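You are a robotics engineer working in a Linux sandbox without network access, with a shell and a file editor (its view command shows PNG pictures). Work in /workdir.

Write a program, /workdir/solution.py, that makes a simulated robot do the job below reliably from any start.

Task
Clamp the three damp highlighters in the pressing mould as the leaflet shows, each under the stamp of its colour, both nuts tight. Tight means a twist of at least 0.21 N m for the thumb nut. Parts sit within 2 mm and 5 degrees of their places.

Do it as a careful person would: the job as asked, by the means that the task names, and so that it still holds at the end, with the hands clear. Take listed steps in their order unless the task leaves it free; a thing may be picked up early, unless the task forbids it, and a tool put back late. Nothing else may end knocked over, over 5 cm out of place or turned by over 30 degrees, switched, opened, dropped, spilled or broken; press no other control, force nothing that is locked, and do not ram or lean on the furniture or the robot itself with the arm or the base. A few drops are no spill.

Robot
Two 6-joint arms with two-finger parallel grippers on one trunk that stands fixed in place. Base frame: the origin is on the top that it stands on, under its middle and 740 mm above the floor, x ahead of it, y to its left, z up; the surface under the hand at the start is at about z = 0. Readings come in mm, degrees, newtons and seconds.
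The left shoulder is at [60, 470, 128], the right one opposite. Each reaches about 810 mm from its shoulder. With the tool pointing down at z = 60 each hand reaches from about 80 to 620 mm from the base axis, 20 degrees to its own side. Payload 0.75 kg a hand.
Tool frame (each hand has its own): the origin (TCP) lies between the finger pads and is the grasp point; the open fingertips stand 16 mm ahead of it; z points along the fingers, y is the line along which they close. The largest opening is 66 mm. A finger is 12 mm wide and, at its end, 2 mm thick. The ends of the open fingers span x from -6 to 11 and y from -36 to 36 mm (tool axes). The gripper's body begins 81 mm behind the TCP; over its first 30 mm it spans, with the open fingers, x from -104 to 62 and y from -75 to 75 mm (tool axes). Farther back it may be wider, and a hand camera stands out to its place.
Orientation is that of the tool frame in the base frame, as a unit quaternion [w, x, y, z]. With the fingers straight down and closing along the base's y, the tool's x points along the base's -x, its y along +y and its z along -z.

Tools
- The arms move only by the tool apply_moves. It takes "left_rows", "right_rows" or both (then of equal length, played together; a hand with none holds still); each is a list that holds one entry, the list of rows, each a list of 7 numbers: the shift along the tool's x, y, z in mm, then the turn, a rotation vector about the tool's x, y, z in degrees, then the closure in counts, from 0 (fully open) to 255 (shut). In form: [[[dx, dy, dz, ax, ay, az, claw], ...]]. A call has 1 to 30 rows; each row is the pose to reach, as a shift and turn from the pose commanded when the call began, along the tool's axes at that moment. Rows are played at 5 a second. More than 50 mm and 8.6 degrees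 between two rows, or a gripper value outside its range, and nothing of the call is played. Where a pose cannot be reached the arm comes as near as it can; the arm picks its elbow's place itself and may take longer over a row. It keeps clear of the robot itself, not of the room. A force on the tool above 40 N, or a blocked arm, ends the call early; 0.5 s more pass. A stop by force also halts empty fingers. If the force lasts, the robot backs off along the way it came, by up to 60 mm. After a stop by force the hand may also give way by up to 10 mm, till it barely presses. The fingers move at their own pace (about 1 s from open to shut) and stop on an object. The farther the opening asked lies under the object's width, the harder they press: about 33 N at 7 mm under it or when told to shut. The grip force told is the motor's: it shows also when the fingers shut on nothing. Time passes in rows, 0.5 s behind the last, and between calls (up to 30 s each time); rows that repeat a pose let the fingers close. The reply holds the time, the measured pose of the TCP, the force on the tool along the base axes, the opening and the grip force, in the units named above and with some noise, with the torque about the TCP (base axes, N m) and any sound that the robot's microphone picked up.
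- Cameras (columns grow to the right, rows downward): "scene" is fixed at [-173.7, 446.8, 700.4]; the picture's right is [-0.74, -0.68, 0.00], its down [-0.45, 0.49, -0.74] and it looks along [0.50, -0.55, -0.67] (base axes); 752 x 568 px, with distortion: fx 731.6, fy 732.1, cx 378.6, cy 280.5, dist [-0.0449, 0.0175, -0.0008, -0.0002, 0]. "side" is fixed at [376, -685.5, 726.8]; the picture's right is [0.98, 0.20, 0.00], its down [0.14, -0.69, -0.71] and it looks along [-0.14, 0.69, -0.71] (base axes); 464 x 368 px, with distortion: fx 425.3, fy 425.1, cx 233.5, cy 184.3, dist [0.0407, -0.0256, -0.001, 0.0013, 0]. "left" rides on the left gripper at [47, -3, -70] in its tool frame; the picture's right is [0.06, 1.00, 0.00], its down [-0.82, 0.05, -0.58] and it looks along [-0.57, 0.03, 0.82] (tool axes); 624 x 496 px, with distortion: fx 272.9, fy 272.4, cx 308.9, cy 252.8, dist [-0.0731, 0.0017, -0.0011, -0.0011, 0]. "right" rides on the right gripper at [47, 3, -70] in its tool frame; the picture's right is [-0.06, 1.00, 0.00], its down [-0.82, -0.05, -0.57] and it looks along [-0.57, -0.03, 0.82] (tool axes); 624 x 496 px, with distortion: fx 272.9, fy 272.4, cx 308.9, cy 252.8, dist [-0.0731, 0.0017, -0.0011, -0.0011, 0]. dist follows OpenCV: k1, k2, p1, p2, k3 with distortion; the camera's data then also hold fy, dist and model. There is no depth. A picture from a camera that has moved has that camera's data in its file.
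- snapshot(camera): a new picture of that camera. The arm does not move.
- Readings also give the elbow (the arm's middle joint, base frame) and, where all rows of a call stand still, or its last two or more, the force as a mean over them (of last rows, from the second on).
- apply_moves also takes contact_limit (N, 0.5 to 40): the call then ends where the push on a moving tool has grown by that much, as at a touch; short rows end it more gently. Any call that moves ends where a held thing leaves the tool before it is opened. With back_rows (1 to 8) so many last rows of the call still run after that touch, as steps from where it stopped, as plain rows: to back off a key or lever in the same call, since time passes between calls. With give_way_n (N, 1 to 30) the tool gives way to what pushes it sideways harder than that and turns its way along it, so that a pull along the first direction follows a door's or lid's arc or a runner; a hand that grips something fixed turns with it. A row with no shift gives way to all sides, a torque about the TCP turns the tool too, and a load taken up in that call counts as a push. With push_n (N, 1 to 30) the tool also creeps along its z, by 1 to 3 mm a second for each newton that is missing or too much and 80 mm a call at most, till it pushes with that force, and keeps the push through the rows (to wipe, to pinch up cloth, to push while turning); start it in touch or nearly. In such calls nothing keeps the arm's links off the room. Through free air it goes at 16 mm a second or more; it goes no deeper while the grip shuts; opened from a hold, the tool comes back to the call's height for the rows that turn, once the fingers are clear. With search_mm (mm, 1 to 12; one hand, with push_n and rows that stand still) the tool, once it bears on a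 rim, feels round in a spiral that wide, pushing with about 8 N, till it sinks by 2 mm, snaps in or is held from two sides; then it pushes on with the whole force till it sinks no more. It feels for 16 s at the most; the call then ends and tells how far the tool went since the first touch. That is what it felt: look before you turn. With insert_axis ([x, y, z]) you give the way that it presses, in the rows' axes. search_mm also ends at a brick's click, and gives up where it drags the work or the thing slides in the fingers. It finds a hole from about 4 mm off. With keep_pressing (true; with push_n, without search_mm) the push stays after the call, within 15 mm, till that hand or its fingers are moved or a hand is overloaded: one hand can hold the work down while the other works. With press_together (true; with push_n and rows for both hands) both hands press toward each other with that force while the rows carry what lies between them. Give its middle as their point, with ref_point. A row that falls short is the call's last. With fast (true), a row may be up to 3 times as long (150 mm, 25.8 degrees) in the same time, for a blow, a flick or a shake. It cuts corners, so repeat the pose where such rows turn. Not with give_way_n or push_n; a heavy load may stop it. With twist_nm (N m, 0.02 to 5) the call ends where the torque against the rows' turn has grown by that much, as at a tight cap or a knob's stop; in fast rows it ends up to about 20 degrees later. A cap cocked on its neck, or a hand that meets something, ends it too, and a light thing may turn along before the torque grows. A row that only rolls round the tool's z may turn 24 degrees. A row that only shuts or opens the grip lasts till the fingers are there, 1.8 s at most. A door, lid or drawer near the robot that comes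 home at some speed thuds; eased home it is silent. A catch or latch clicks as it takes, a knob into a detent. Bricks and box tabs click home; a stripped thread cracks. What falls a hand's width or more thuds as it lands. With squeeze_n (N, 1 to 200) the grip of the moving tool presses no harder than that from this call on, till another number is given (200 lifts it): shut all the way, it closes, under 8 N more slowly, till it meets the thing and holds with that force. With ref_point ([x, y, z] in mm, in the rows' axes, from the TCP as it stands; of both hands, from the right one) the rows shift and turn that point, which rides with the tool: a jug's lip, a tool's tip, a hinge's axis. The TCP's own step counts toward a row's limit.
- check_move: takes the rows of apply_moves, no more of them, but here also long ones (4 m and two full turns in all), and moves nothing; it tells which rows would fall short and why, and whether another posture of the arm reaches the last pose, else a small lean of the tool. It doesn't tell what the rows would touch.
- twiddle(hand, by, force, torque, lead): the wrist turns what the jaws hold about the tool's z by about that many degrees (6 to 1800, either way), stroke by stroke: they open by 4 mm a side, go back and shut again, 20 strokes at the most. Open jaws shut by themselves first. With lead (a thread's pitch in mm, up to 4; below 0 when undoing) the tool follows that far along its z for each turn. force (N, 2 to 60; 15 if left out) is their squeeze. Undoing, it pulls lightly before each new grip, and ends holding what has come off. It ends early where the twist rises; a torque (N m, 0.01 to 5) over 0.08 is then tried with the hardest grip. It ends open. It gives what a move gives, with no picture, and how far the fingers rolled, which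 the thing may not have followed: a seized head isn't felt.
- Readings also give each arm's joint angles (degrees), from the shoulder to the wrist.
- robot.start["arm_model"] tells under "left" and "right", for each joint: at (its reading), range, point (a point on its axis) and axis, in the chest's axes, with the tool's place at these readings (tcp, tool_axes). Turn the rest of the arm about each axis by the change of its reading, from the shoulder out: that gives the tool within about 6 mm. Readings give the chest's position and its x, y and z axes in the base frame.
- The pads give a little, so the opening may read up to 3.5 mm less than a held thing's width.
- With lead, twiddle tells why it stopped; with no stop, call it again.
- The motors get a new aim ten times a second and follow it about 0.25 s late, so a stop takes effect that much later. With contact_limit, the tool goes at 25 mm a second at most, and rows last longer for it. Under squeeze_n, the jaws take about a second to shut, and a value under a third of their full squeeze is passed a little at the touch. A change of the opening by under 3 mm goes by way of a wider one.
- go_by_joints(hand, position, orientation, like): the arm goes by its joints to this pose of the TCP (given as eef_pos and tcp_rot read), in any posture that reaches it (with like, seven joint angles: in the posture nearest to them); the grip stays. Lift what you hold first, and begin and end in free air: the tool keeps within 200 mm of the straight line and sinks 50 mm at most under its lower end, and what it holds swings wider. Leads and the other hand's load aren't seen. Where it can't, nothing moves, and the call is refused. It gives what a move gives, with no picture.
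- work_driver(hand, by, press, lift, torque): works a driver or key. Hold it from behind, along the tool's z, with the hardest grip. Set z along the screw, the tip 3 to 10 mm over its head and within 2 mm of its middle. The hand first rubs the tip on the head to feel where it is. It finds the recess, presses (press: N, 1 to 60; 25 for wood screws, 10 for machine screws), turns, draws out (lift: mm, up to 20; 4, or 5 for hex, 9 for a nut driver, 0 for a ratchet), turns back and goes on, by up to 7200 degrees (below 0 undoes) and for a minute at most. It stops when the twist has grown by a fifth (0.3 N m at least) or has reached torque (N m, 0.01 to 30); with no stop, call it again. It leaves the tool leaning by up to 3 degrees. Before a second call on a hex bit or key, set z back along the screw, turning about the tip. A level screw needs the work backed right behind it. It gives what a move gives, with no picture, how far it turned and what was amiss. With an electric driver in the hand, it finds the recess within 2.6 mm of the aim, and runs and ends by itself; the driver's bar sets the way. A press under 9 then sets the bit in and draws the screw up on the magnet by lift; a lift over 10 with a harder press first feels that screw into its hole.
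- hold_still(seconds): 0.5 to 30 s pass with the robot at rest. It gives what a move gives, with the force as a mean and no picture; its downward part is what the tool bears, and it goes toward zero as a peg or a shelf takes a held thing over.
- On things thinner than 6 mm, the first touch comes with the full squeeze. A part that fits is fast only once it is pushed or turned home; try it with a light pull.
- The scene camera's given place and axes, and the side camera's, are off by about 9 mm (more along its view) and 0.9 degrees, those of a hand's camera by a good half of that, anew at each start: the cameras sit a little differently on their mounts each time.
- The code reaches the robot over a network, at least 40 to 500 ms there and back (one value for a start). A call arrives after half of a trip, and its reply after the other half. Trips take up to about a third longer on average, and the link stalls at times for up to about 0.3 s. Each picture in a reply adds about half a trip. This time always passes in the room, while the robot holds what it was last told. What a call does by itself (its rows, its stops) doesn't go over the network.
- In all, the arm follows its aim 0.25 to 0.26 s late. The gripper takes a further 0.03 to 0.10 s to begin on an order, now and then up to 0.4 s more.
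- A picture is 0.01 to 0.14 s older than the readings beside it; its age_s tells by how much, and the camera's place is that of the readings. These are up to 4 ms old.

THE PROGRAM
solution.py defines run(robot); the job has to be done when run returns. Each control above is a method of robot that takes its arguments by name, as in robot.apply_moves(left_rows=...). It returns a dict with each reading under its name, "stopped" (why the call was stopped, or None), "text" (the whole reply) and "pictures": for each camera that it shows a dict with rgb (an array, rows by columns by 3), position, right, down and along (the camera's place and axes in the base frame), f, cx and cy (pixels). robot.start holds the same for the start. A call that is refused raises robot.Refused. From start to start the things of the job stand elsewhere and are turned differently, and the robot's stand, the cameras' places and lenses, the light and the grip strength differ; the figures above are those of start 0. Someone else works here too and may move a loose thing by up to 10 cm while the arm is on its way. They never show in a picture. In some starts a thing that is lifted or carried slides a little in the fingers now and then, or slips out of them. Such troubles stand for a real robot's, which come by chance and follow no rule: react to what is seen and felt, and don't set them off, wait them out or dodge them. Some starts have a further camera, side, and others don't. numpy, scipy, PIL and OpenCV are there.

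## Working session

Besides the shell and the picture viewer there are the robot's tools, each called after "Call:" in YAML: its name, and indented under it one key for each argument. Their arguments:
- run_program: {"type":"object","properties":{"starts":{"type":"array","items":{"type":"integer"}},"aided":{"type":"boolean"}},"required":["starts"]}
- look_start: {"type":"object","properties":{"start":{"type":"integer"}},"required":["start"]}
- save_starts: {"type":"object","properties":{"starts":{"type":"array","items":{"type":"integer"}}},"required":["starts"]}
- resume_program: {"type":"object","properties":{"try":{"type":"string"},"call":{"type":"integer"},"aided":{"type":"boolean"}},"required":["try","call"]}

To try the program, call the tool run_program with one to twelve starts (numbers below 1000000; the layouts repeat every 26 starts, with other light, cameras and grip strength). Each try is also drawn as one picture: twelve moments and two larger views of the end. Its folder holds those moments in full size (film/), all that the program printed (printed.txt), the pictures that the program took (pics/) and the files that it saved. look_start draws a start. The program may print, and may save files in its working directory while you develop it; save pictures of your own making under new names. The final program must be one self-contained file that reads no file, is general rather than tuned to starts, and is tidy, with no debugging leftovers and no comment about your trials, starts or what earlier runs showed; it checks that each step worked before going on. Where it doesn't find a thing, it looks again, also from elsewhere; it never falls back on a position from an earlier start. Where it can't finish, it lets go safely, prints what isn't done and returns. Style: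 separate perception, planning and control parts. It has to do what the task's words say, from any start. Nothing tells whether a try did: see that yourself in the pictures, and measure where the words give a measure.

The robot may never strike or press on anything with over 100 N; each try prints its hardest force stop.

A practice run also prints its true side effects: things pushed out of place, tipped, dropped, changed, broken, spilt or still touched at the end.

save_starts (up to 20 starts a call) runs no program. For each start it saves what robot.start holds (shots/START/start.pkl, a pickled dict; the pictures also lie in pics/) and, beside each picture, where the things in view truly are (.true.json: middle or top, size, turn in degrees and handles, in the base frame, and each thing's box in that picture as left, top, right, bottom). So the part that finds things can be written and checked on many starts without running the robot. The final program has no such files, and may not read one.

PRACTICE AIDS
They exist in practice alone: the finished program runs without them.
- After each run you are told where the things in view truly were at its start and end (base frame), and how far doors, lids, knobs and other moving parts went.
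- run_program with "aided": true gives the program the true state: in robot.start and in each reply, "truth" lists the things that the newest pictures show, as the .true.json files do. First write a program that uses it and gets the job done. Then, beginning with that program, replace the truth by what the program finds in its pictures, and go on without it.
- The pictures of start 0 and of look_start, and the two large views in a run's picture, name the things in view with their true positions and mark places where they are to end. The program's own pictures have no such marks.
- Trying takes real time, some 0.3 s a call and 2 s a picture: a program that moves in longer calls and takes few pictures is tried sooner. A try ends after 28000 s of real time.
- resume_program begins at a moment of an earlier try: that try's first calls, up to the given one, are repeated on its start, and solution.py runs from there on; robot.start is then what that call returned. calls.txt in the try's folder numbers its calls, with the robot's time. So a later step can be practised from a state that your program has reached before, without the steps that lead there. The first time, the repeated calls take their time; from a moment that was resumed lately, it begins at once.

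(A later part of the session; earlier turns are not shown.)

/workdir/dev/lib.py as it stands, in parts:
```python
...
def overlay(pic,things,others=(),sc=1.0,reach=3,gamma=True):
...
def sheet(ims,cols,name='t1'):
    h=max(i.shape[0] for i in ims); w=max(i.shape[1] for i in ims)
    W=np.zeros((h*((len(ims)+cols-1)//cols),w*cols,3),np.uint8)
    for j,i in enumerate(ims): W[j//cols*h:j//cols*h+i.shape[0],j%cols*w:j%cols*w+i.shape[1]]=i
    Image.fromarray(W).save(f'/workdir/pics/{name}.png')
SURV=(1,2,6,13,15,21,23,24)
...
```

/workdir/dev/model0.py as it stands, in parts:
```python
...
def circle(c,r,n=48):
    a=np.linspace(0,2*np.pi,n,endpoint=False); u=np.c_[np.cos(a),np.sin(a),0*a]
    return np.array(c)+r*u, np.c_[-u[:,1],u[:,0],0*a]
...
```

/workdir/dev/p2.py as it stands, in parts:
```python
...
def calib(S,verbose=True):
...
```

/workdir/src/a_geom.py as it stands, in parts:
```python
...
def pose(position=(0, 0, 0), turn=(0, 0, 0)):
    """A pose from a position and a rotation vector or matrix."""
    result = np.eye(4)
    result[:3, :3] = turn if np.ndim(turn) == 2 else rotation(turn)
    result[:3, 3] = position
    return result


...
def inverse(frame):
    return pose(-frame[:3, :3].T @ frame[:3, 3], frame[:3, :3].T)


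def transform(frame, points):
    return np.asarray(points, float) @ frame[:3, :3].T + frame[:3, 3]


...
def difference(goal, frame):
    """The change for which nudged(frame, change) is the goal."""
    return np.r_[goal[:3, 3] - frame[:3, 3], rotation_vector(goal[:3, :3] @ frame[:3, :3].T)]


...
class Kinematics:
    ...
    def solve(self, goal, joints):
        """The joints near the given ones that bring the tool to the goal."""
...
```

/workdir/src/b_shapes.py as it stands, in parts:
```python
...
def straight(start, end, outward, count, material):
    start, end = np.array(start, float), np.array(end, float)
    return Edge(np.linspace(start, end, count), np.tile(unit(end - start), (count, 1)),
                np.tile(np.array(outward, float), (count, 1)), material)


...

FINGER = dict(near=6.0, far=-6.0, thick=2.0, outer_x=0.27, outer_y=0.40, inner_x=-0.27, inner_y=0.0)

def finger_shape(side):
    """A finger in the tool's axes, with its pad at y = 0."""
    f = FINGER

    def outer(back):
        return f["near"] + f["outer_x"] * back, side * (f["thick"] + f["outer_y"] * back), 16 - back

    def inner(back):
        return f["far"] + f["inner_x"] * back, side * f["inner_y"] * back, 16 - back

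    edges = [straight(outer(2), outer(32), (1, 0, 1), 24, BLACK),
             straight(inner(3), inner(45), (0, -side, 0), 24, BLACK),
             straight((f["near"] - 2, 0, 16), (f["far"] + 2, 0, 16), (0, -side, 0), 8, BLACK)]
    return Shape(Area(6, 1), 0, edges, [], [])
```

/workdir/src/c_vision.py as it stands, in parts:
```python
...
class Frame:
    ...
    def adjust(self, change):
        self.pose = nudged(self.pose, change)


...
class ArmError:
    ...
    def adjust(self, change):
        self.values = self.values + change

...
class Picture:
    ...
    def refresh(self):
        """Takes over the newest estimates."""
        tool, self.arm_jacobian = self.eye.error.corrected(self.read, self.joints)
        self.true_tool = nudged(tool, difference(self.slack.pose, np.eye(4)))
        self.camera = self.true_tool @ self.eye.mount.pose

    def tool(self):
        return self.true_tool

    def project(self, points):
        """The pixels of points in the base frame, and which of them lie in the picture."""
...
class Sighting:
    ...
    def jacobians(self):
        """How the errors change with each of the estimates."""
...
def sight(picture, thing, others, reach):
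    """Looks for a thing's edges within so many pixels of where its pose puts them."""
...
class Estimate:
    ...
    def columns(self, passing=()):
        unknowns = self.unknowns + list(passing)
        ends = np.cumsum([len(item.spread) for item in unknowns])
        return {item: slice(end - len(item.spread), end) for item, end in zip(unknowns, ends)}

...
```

View /workdir/pics/t1.png

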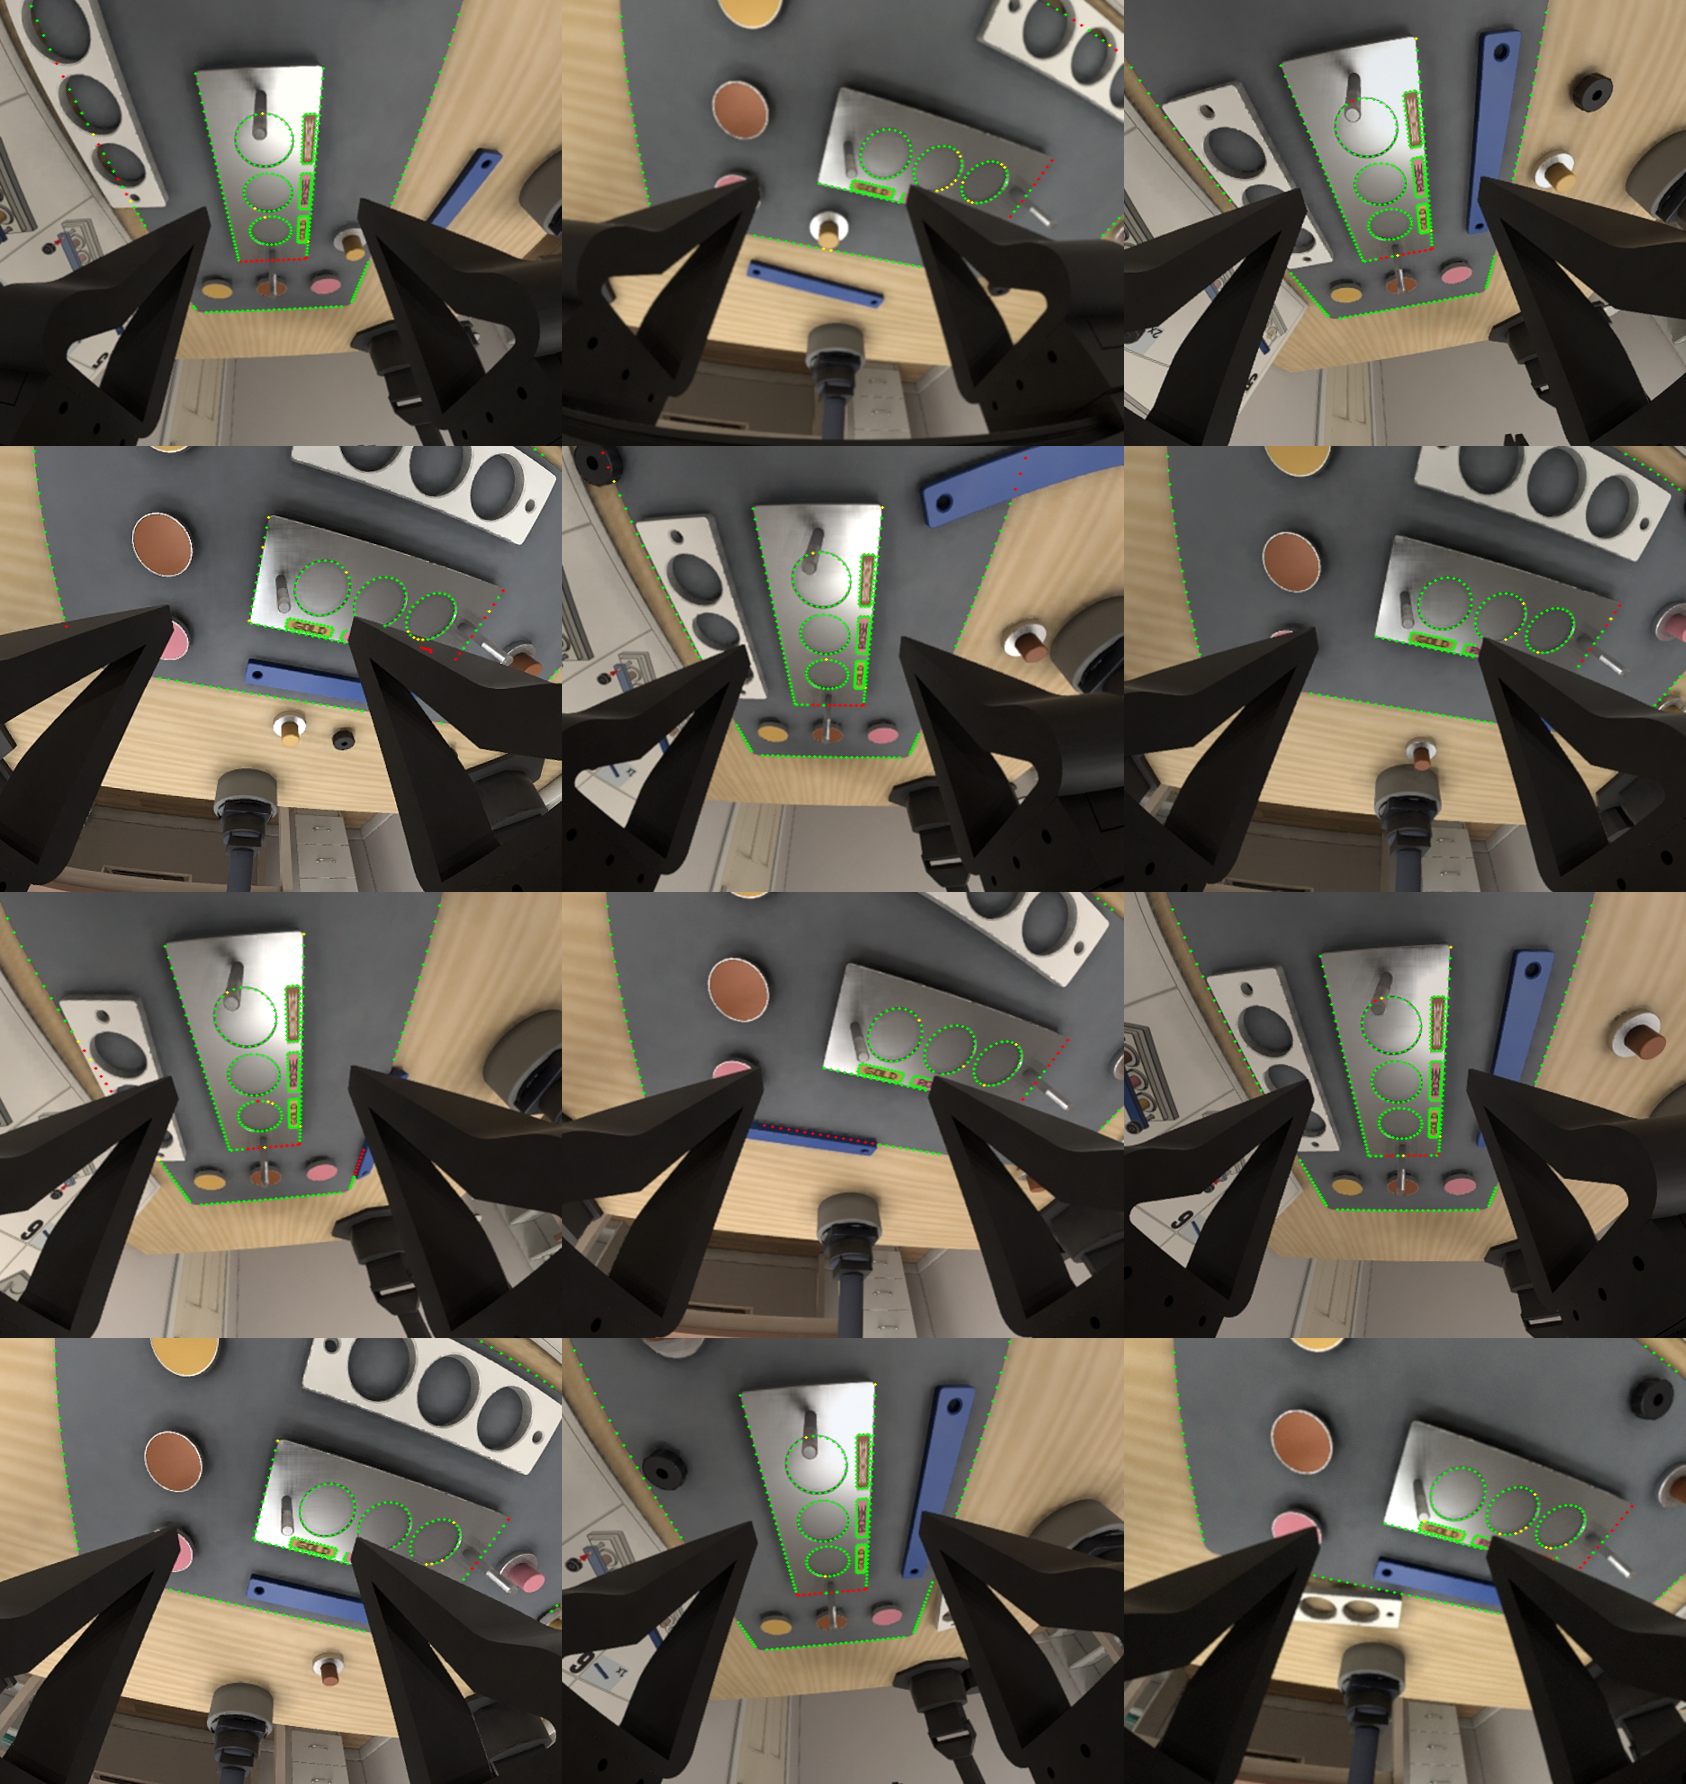

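```bash
cd /workdir/dev && cat > p3.py <<'EOF'
from p2 import *
import lib
data=[]
for S in SURV:
    st,eyes,pics,board,mould,est=calib(S,False)
    for h,e in eyes.items():
        sp=est.columns()[e.mount]
        ps=[p for p in pics if p.eye is e]
        data.append((S,h,e,est.covariance[sp,sp].copy(),[p for p in ps if p.opening>5][:4]+[p for p in ps if p.opening<5][:2],e.mount.pose.copy()))
print(np.sqrt(np.diag(data[0][3])),np.sqrt(np.diag(data[1][3])), [p.opening for p in data[0][4]])
F=lib.FINGER; keys=list(F)
def shp(side,op):
    s=finger_shape(side)
    if op<5: s.edges=s.edges[:1]
    return s
for reach in [25,20,14,10,6,4,3,2,2,2]:
    H=np.eye(len(keys))*1e-2; b=np.zeros(len(keys)); back=[]; allr=[]
    for S,h,e,C,ps,m0 in data:
        Jm=[];Jf=[];R=[]
        for p in ps:
            p.refresh()
            for side,f in zip((-1,1),p.fingers):
                f.shape=shp(side,p.opening); s=sight(p,f,[],reach); P0=np.vstack([x.points for x in f.shape.edges]); assert len(P0)==len(s.points)
                J=[]
                for k in keys:
                    F[k]+=1e-3; P1=np.vstack([x.points for x in shp(side,p.opening).edges]); F[k]-=1e-3
                    J.append((((P1-P0)/1e-3)@p.tool()[:3,:3].T*s.gradients).sum(1))
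                ok=np.isfinite(s.errors); Jf.append(np.array(J).T[ok]); Jm.append(s.jacobians()[e.mount][ok]); R.append(s.errors[ok])
        Jm,Jf,R=np.vstack(Jm),np.vstack(Jf),np.concatenate(R); sc=max(reach*.4,.5); w=(1+(R/sc)**2/2)**-2/(3*sc)**2; allr.append(np.median(np.abs(R)))
        Pi=np.linalg.inv(C); A=np.linalg.inv(Pi+Jm.T@(w[:,None]*Jm)); B=Jm.T@(w[:,None]*Jf); bx=Jm.T@(w*R)+Pi@difference(e.mount.pose,m0)
        H+=Jf.T@(w[:,None]*Jf)-B.T@A@B; b+=Jf.T@(w*R)-B.T@A@bx; back.append((A,B,bx))
    d=-np.linalg.solve(H,b)
    for k,v in zip(keys,d): F[k]+=v
    for (S,h,e,*_),(A,B,bx) in zip(data,back): e.mount.adjust(-A@(bx+B@d))
    print(reach,{k:round(float(v),3) for k,v in F.items()},np.mean(allr).round(2))
ims=[]
for (S,h,e,C,ps,m0),r in zip(data,allr):
    print(S,h,difference(e.mount.pose,m0),e.mount.pose[:3,3],round(r,2))
    ims.append(overlay(ps[1],ps[1].fingers,sc=1.2)[200:480,130:620])
sheet(ims,4)
pickle.dump([(S,h,e.mount.pose) for S,h,e,*_ in data],open('mounts.pkl','wb'))
EOF
python3 p3.py
```

```text
[0.36 1.44 1.78 0.07 0.08 1.5 ] [0.31 1.57 1.56 0.06 0.06 1.48] [66.1, 66.2, 66.2, 66.2, 0.0, 0.0]
25 {'near': 8.665, 'far': -0.95, 'thick': 0.225, 'outer_x': 0.211, 'outer_y': 0.424, 'inner_x': -0.394, 'inner_y': 0.106} 5.28
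20 {'near': 8.917, 'far': -1.353, 'thick': -0.06, 'outer_x': 0.204, 'outer_y': 0.433, 'inner_x': -0.379, 'inner_y': 0.115} 0.87
14 {'near': 8.988, 'far': -1.328, 'thick': -0.161, 'outer_x': 0.204, 'outer_y': 0.433, 'inner_x': -0.366, 'inner_y': 0.108} 0.61
10 {'near': 9.029, 'far': -1.307, 'thick': -0.22, 'outer_x': 0.203, 'outer_y': 0.434, 'inner_x': -0.354, 'inner_y': 0.102} 0.53
6 {'near': 9.069, 'far': -1.293, 'thick': -0.272, 'outer_x': 0.203, 'outer_y': 0.435, 'inner_x': -0.338, 'inner_y': 0.093} 0.46
4 {'near': 9.227, 'far': -1.353, 'thick': -0.446, 'outer_x': 0.202, 'outer_y': 0.437, 'inner_x': -0.325, 'inner_y': 0.083} 0.45
3 {'near': 9.238, 'far': -1.343, 'thick': -0.453, 'outer_x': 0.202, 'outer_y': 0.437, 'inner_x': -0.321, 'inner_y': 0.08} 0.19
2 {'near': 9.244, 'far': -1.34, 'thick': -0.452, 'outer_x': 0.202, 'outer_y': 0.437, 'inner_x': -0.317, 'inner_y': 0.078} 0.17
2 {'near': 9.245, 'far': -1.338, 'thick': -0.451, 'outer_x': 0.202, 'outer_y': 0.437, 'inner_x': -0.317, 'inner_y': 0.078} 0.17
2 {'near': 9.244, 'far': -1.338, 'thick': -0.45, 'outer_x': 0.202, 'outer_y': 0.437, 'inner_x': -0.317, 'inner_y': 0.078} 0.16
1 left [-0.41  0.77 -1.56 -0.02  0.04  1.07] [ 53.18   0.35 -81.41] 0.13
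1 right [-0.02  0.65 -0.79 -0.01 -0.    0.96] [ 59.49   1.47 -76.01] 0.13
2 left [ 0.49 -0.58  2.1  -0.04 -0.02 -0.08] [ 40.75   3.46 -67.46] 0.13
2 right [ 0.35 -0.66  0.15 -0.02 -0.03 -0.54] [ 44.55   6.39 -66.38] 0.13
6 left [-0.18 -0.21  0.32 -0.01  0.01  0.05] [ 49.63  -1.23 -70.96] 0.19
6 right [-0.36  1.18  0.03 -0.02  0.    1.51] [ 54.78  10.97 -75.75] 0.21
13 left [-0.12 -0.63 -0.57 -0.01  0.02 -0.27] [ 46.49  -5.43 -69.51] 0.15
13 right [ 0.    1.04  0.97 -0.02 -0.02  1.52] [ 44.78   9.14 -66.66] 0.15
15 left [-0.18  0.71 -0.26 -0.03  0.    1.13] [ 50.15   1.72 -63.79] 0.19
15 right [ 0.28 -0.83 -0.56 -0.03 -0.03 -0.33] [ 50.22   8.45 -75.63] 0.16
21 left [-0.29  0.26  1.99 -0.01  0.03  0.78] [ 50.57  -2.67 -65.65] 0.19
21 right [-0.28  0.26  0.34 -0.01  0.02  0.79] [ 47.05   3.17 -71.81] 0.11
23 left [-0.34 -0.53 -0.02  0.02  0.02 -0.82] [ 43.42  -5.9  -73.55] 0.18
23 right [ 0.48  1.1   0.51 -0.03 -0.05  1.6 ] [ 45.91   8.02 -58.73] 0.21
24 left [-0.42  0.14 -1.1   0.    0.03  0.17] [ 47.09  -4.02 -71.63] 0.16
24 right [ 0.09 -0.87  0.1  -0.01 -0.02 -0.72] [ 50.37  -3.51 -60.89] 0.21
```

View /workdir/pics/t1.png

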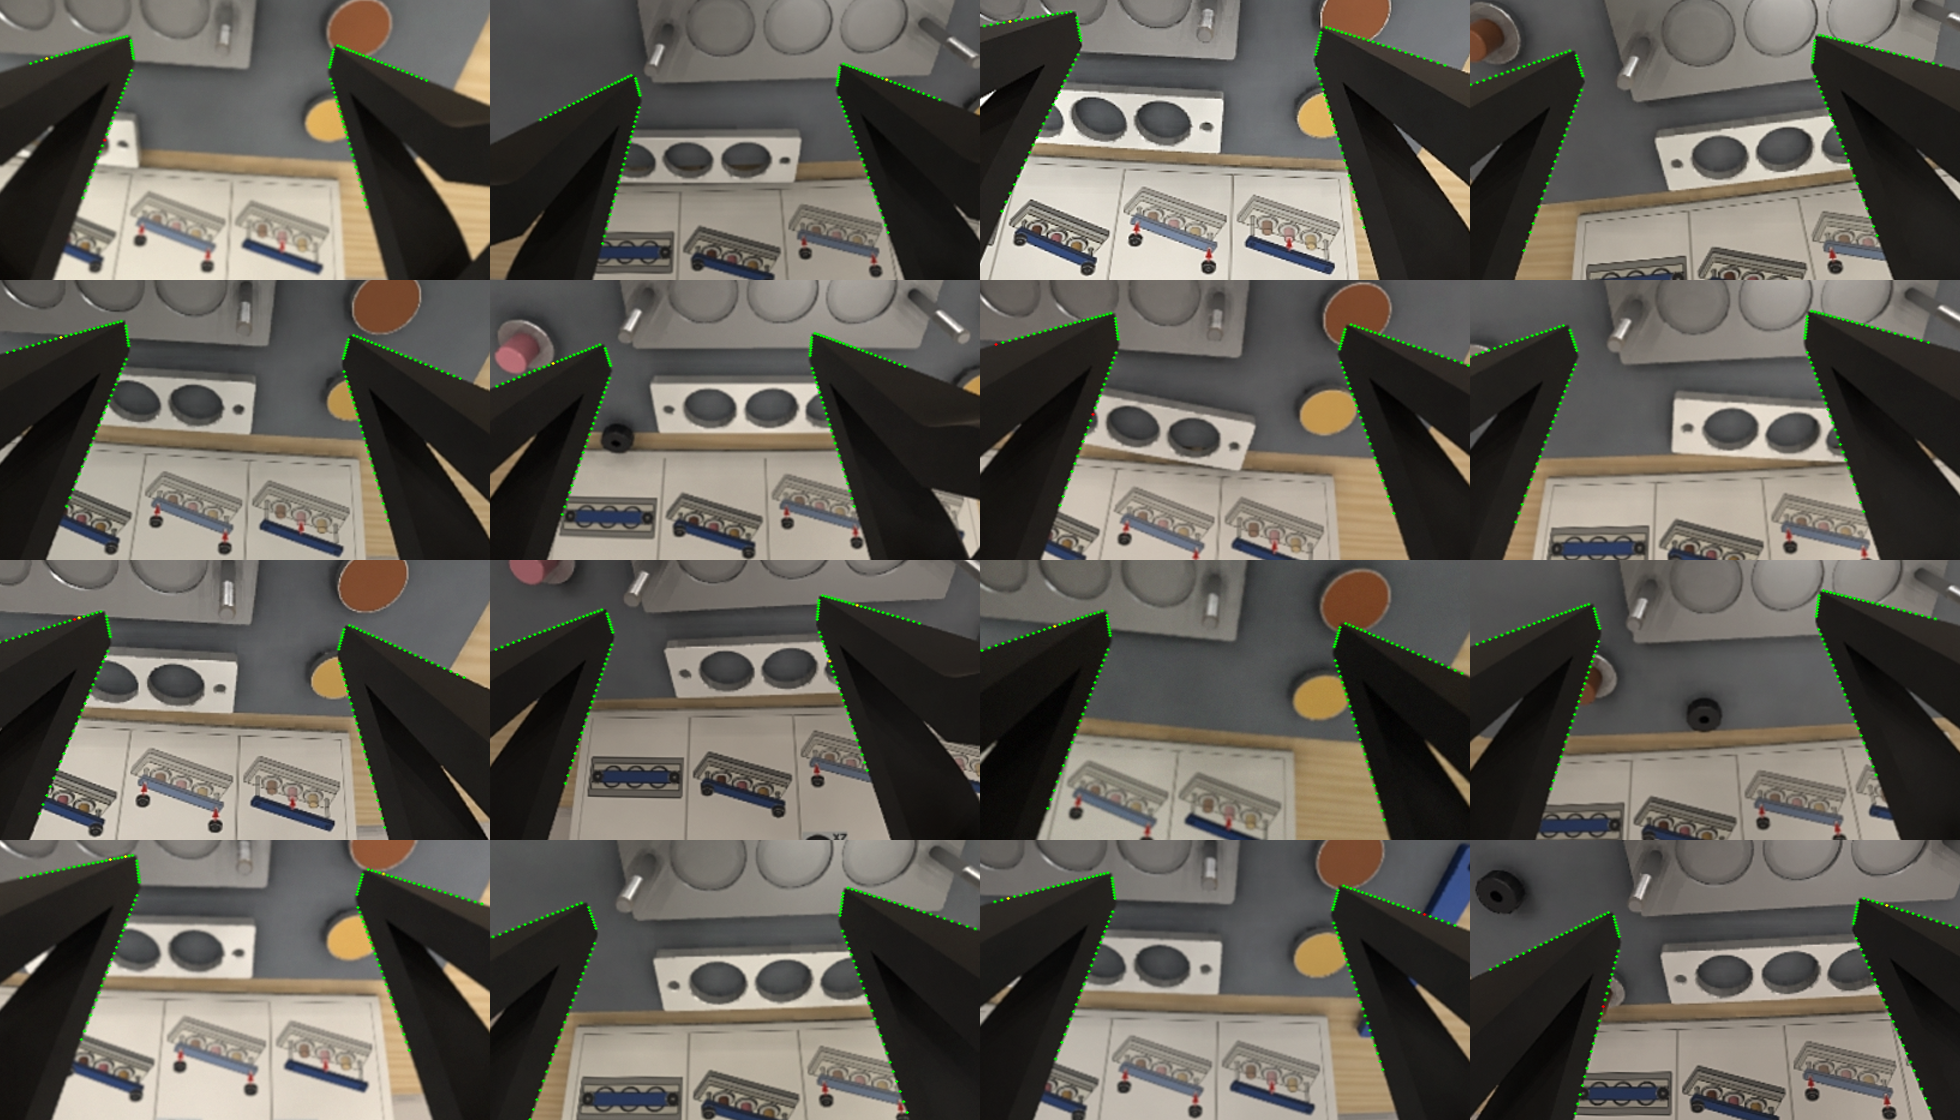

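```bash
cd /workdir && python3 - <<'EOF'
s=open('src/b_shapes.py').read()
s=s.replace('FINGER = dict(near=6.0, far=-6.0, thick=2.0, outer_x=0.27, outer_y=0.40, inner_x=-0.27, inner_y=0.0)','FINGER = dict(near=9.2, far=-1.3, thick=-0.45, outer_x=0.2, outer_y=0.437, inner_x=-0.317, inner_y=0.078, pad=0.0, pad2=0.0)')
s=s.replace('side * f["inner_y"] * back','side * (f["pad"] + f["inner_y"] * back)')
s=s.replace('straight((f["near"] - 2, 0, 16), (f["far"] + 2, 0, 16)','straight((f["near"] - 2, side * f["pad2"], 16), (f["far"] + 2, side * f["pad"], 16)')
open('src/b_shapes.py','w').write(s)
EOF
cd dev && sed -i 's/for reach in \[25,20,14,10,6,4,3,2,2,2\]/for reach in [20,14,10,6,4,3,2,2,2,2,2,2]/' p3.py && cat >> p3.py <<'EOF'
HULL=np.array([(9.2,-.5,16),(-1.3,-.5,16),(17.5,17.5,-25),(29,0,-38),(29,28,-38),(29,50,-60),(-30,0,-70),(-30,50,-70)],float)
ims=[]
for (S,h,e,C,ps,m0) in data[:8]:
  for p in (ps[1],ps[-1]):
    p.refresh(); im=np.clip(p.rgb/p.grey*110,0,255).astype(np.uint8)
    for side in(-1,1):
        P=transform(inverse(e.mount.pose),HULL*(1,side,1)+(0,side*p.opening/2,0)); n=P[:,:2]/P[:,2:]; hull=cv2.convexHull(n.astype(np.float32))[:,0]
        for a,b in zip(hull,np.roll(hull,1,0)):
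            L=np.linspace(a,b,300); u,ok=p.project(transform(p.camera,np.c_[L,np.ones(300)]*100))
            for v in u[ok]: cv2.circle(im,tuple(v.round().astype(int)),1,(0,255,0),-1)
    ims.append(cv2.resize(im,None,fx=.7,fy=.7,interpolation=cv2.INTER_AREA))
sheet(ims,4)
EOF
python3 p3.py | sed -n '9,13p;14,29p'
```

```text
2 {'near': 9.397, 'far': -0.957, 'thick': -0.275, 'outer_x': 0.201, 'outer_y': 0.438, 'inner_x': -0.325, 'inner_y': 0.082, 'pad': -0.233, 'pad2': -0.186} 0.16
2 {'near': 9.401, 'far': -0.953, 'thick': -0.276, 'outer_x': 0.201, 'outer_y': 0.438, 'inner_x': -0.325, 'inner_y': 0.082, 'pad': -0.235, 'pad2': -0.188} 0.15
2 {'near': 9.401, 'far': -0.952, 'thick': -0.276, 'outer_x': 0.201, 'outer_y': 0.438, 'inner_x': -0.325, 'inner_y': 0.082, 'pad': -0.235, 'pad2': -0.188} 0.15
2 {'near': 9.401, 'far': -0.952, 'thick': -0.275, 'outer_x': 0.201, 'outer_y': 0.438, 'inner_x': -0.325, 'inner_y': 0.082, 'pad': -0.235, 'pad2': -0.188} 0.15
2 {'near': 9.401, 'far': -0.952, 'thick': -0.275, 'outer_x': 0.201, 'outer_y': 0.438, 'inner_x': -0.325, 'inner_y': 0.082, 'pad': -0.235, 'pad2': -0.188} 0.15
1 left [-0.42  0.77 -0.99 -0.02  0.04  1.08] [ 53.17   0.34 -80.83] 0.12
1 right [-0.03  0.63 -0.22 -0.01 -0.    0.95] [ 59.48   1.45 -75.45] 0.12
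2 left [ 0.53 -0.59  2.59 -0.04 -0.02 -0.07] [ 40.78   3.46 -66.97] 0.13
2 right [ 0.38 -0.7   0.66 -0.02 -0.03 -0.55] [ 44.58   6.35 -65.87] 0.12
6 left [-0.16 -0.22  0.85 -0.01  0.01  0.04] [ 49.65  -1.24 -70.43] 0.19
6 right [-0.34  1.1   0.59 -0.02  0.    1.48] [ 54.8   10.88 -75.2 ] 0.19
13 left [-0.1  -0.6  -0.05 -0.01  0.02 -0.26] [ 46.51  -5.4  -68.99] 0.12
13 right [ 0.04  0.98  1.46 -0.02 -0.02  1.5 ] [ 44.82   9.08 -66.17] 0.13
15 left [-0.16  0.71  0.25 -0.02  0.01  1.13] [ 50.17   1.72 -63.28] 0.2
15 right [ 0.29 -0.87 -0.02 -0.03 -0.03 -0.34] [ 50.23   8.4  -75.09] 0.13
21 left [-0.27  0.27  2.52 -0.01  0.03  0.78] [ 50.59  -2.66 -65.13] 0.18
21 right [-0.25  0.22  0.87 -0.01  0.01  0.77] [ 47.08   3.13 -71.28] 0.1
23 left [-0.31 -0.49  0.51  0.02  0.02 -0.81] [ 43.44  -5.87 -73.03] 0.16
23 right [ 0.52  1.04  0.99 -0.03 -0.06  1.58] [ 45.95   7.97 -58.25] 0.19
24 left [-0.38  0.16 -0.59 -0.    0.03  0.19] [ 47.12  -3.99 -71.12] 0.16
24 right [ 0.12 -0.85  0.59 -0.01 -0.02 -0.72] [ 50.4   -3.49 -60.39] 0.2
```

View /workdir/pics/t1.png

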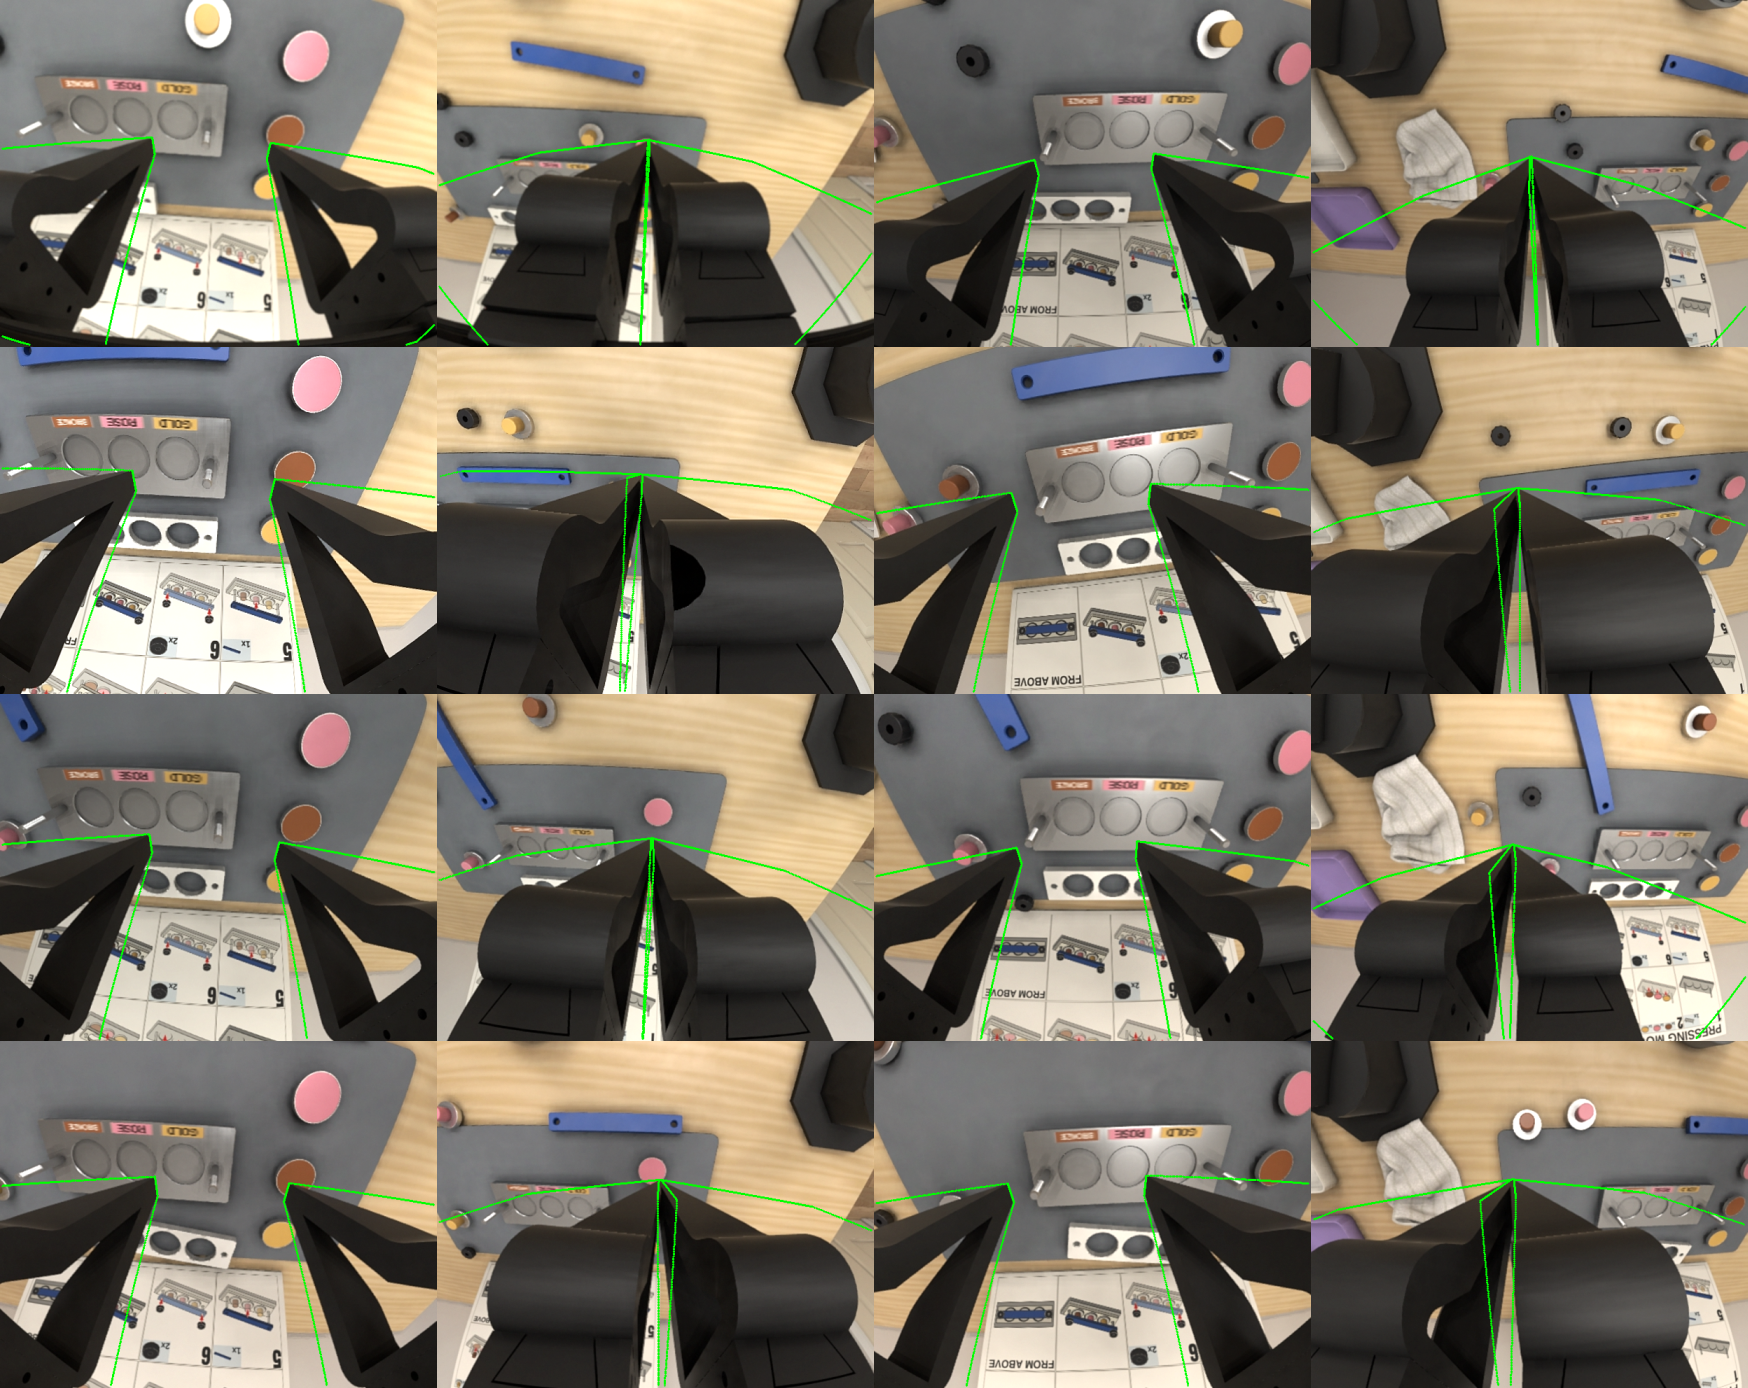

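```bash
cd /workdir && ls runs/005_start0 runs/006_start3 runs/005_start3 && cat dev/e3.py dev/t.py && head -c 1500 runs/006_start3/printed.txt
```

```text
runs/005_start0:
calls.txt
film
film.png
pics
printed.txt
solution.py

runs/005_start3:
calls.txt
film
film.png
pics
printed.txt
solution.py

runs/006_start3:
calls.txt
film
film.png
log.pkl
pics
printed.txt
solution.py
import pickle
def run(robot):
    np.set_printoptions(suppress=True,precision=2,linewidth=200)
    log=[]
    DOWN=np.diag([-1.,1,-1])
    for hand,other,goals in [('right','left',[pose((295,-30,125),rotation((0,0,70))@DOWN),pose((250,-250,80),rotation((0,0,50))@DOWN)])]:
        K=Kinematics(robot.start,hand)
        robot.apply_moves(left_rows=[[[12*k,15*k,0,0,0,0,0] for k in range(1,11)]])
        st={'T':quaternion_pose(robot.start[hand+'_eef_pos'],robot.start[hand+'_tcp_rot'])}
        st['q']=K.solve(st['T'],K.home)
        def go(qs,tag,**kw):
            rows=[]
            for q in qs:
                D=inverse(st['T'])@K.forward(q); rows.append([*map(float,D[:3,3]),*map(float,rotation_vector(D[:3,:3])),0])
            r=robot.apply_moves(**{hand+'_rows':[rows]},**kw); st['T']=K.forward(qs[-1]); st['q']=qs[-1]
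            qr=K.solve(quaternion_pose(r[hand+'_eef_pos'],r[hand+'_tcp_rot']),qs[-1])
            log.append((tag,qs[-1].copy(),qr,r['time_s'],np.array(r[hand+'_joint angles'])[K.used])); return qr
        for G in goals:
            q0=K.solve(G,st['q']); a=st['q'].copy()
            go([a+(q0-a)*k/16 for k in range(1,17)],'big')
            st_=np.array([.05,.2,.12,.1,.1,.1])
            for sgn,n in((1,14),(-1,28),(1,24)):
                for k in range(n): go([st['q']+sgn*st_],'stair')
            for k in range(3): go([st['q']],'wait')
            rng=np.random.default_rng(0)
            for k in range(40):
                d=rng.choice([-1,1],6)*rng.uniform(0,1,6)*np.array([.6,1.3,1.0,1,1,1]); 
                if k%2: go([q0+d],'rand1')
                else:
                    a=st['q'].copy(); go([a+(q0+d-a)*i/4 for i in range(1,5)],'rand4')
                if k%4>1: go([st['q']],'wait')
    pickle.dump(log,open('log.pkl','wb'))
import sys; sys.path.insert(0,'../src')
from a_geom import *
import pickle,glob
np.set_printoptions(suppress=True,precision=2,linewidth=200)
log=pickle.load(open('../runs/006_start3/log.pkl','rb')); K=Kinematics(pickle.load(open('../shots/3/start.pkl','rb')),'right')
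n=len(log)//2
for L in (log[:n],log[n:]):
    C=np.array([l[1] for l in L]); R=np.array([l[2] for l in L]); J=np.array([l[4] for l in L])
    print('ik - joint reading',(R-J).mean(0),(R-J).std(0))
    E=np.array([difference(K.forward(r),K.forward(c)) for r,c in zip(R,C)])
    idx=np.r_[30:42,58:66]
    print('cart step sd',np.std(E[idx+1]-E[idx],0),'joint step sd',np.std((R-C)[idx+1]-(R-C)[idx],0))
    print('cart 4step sd',np.std(E[idx]-E[idx-4],0))
for i in list(range(28,44))+list(range(64,70)): print(i,log[i][0],E[i],(J-C)[i],L[i][3])
```

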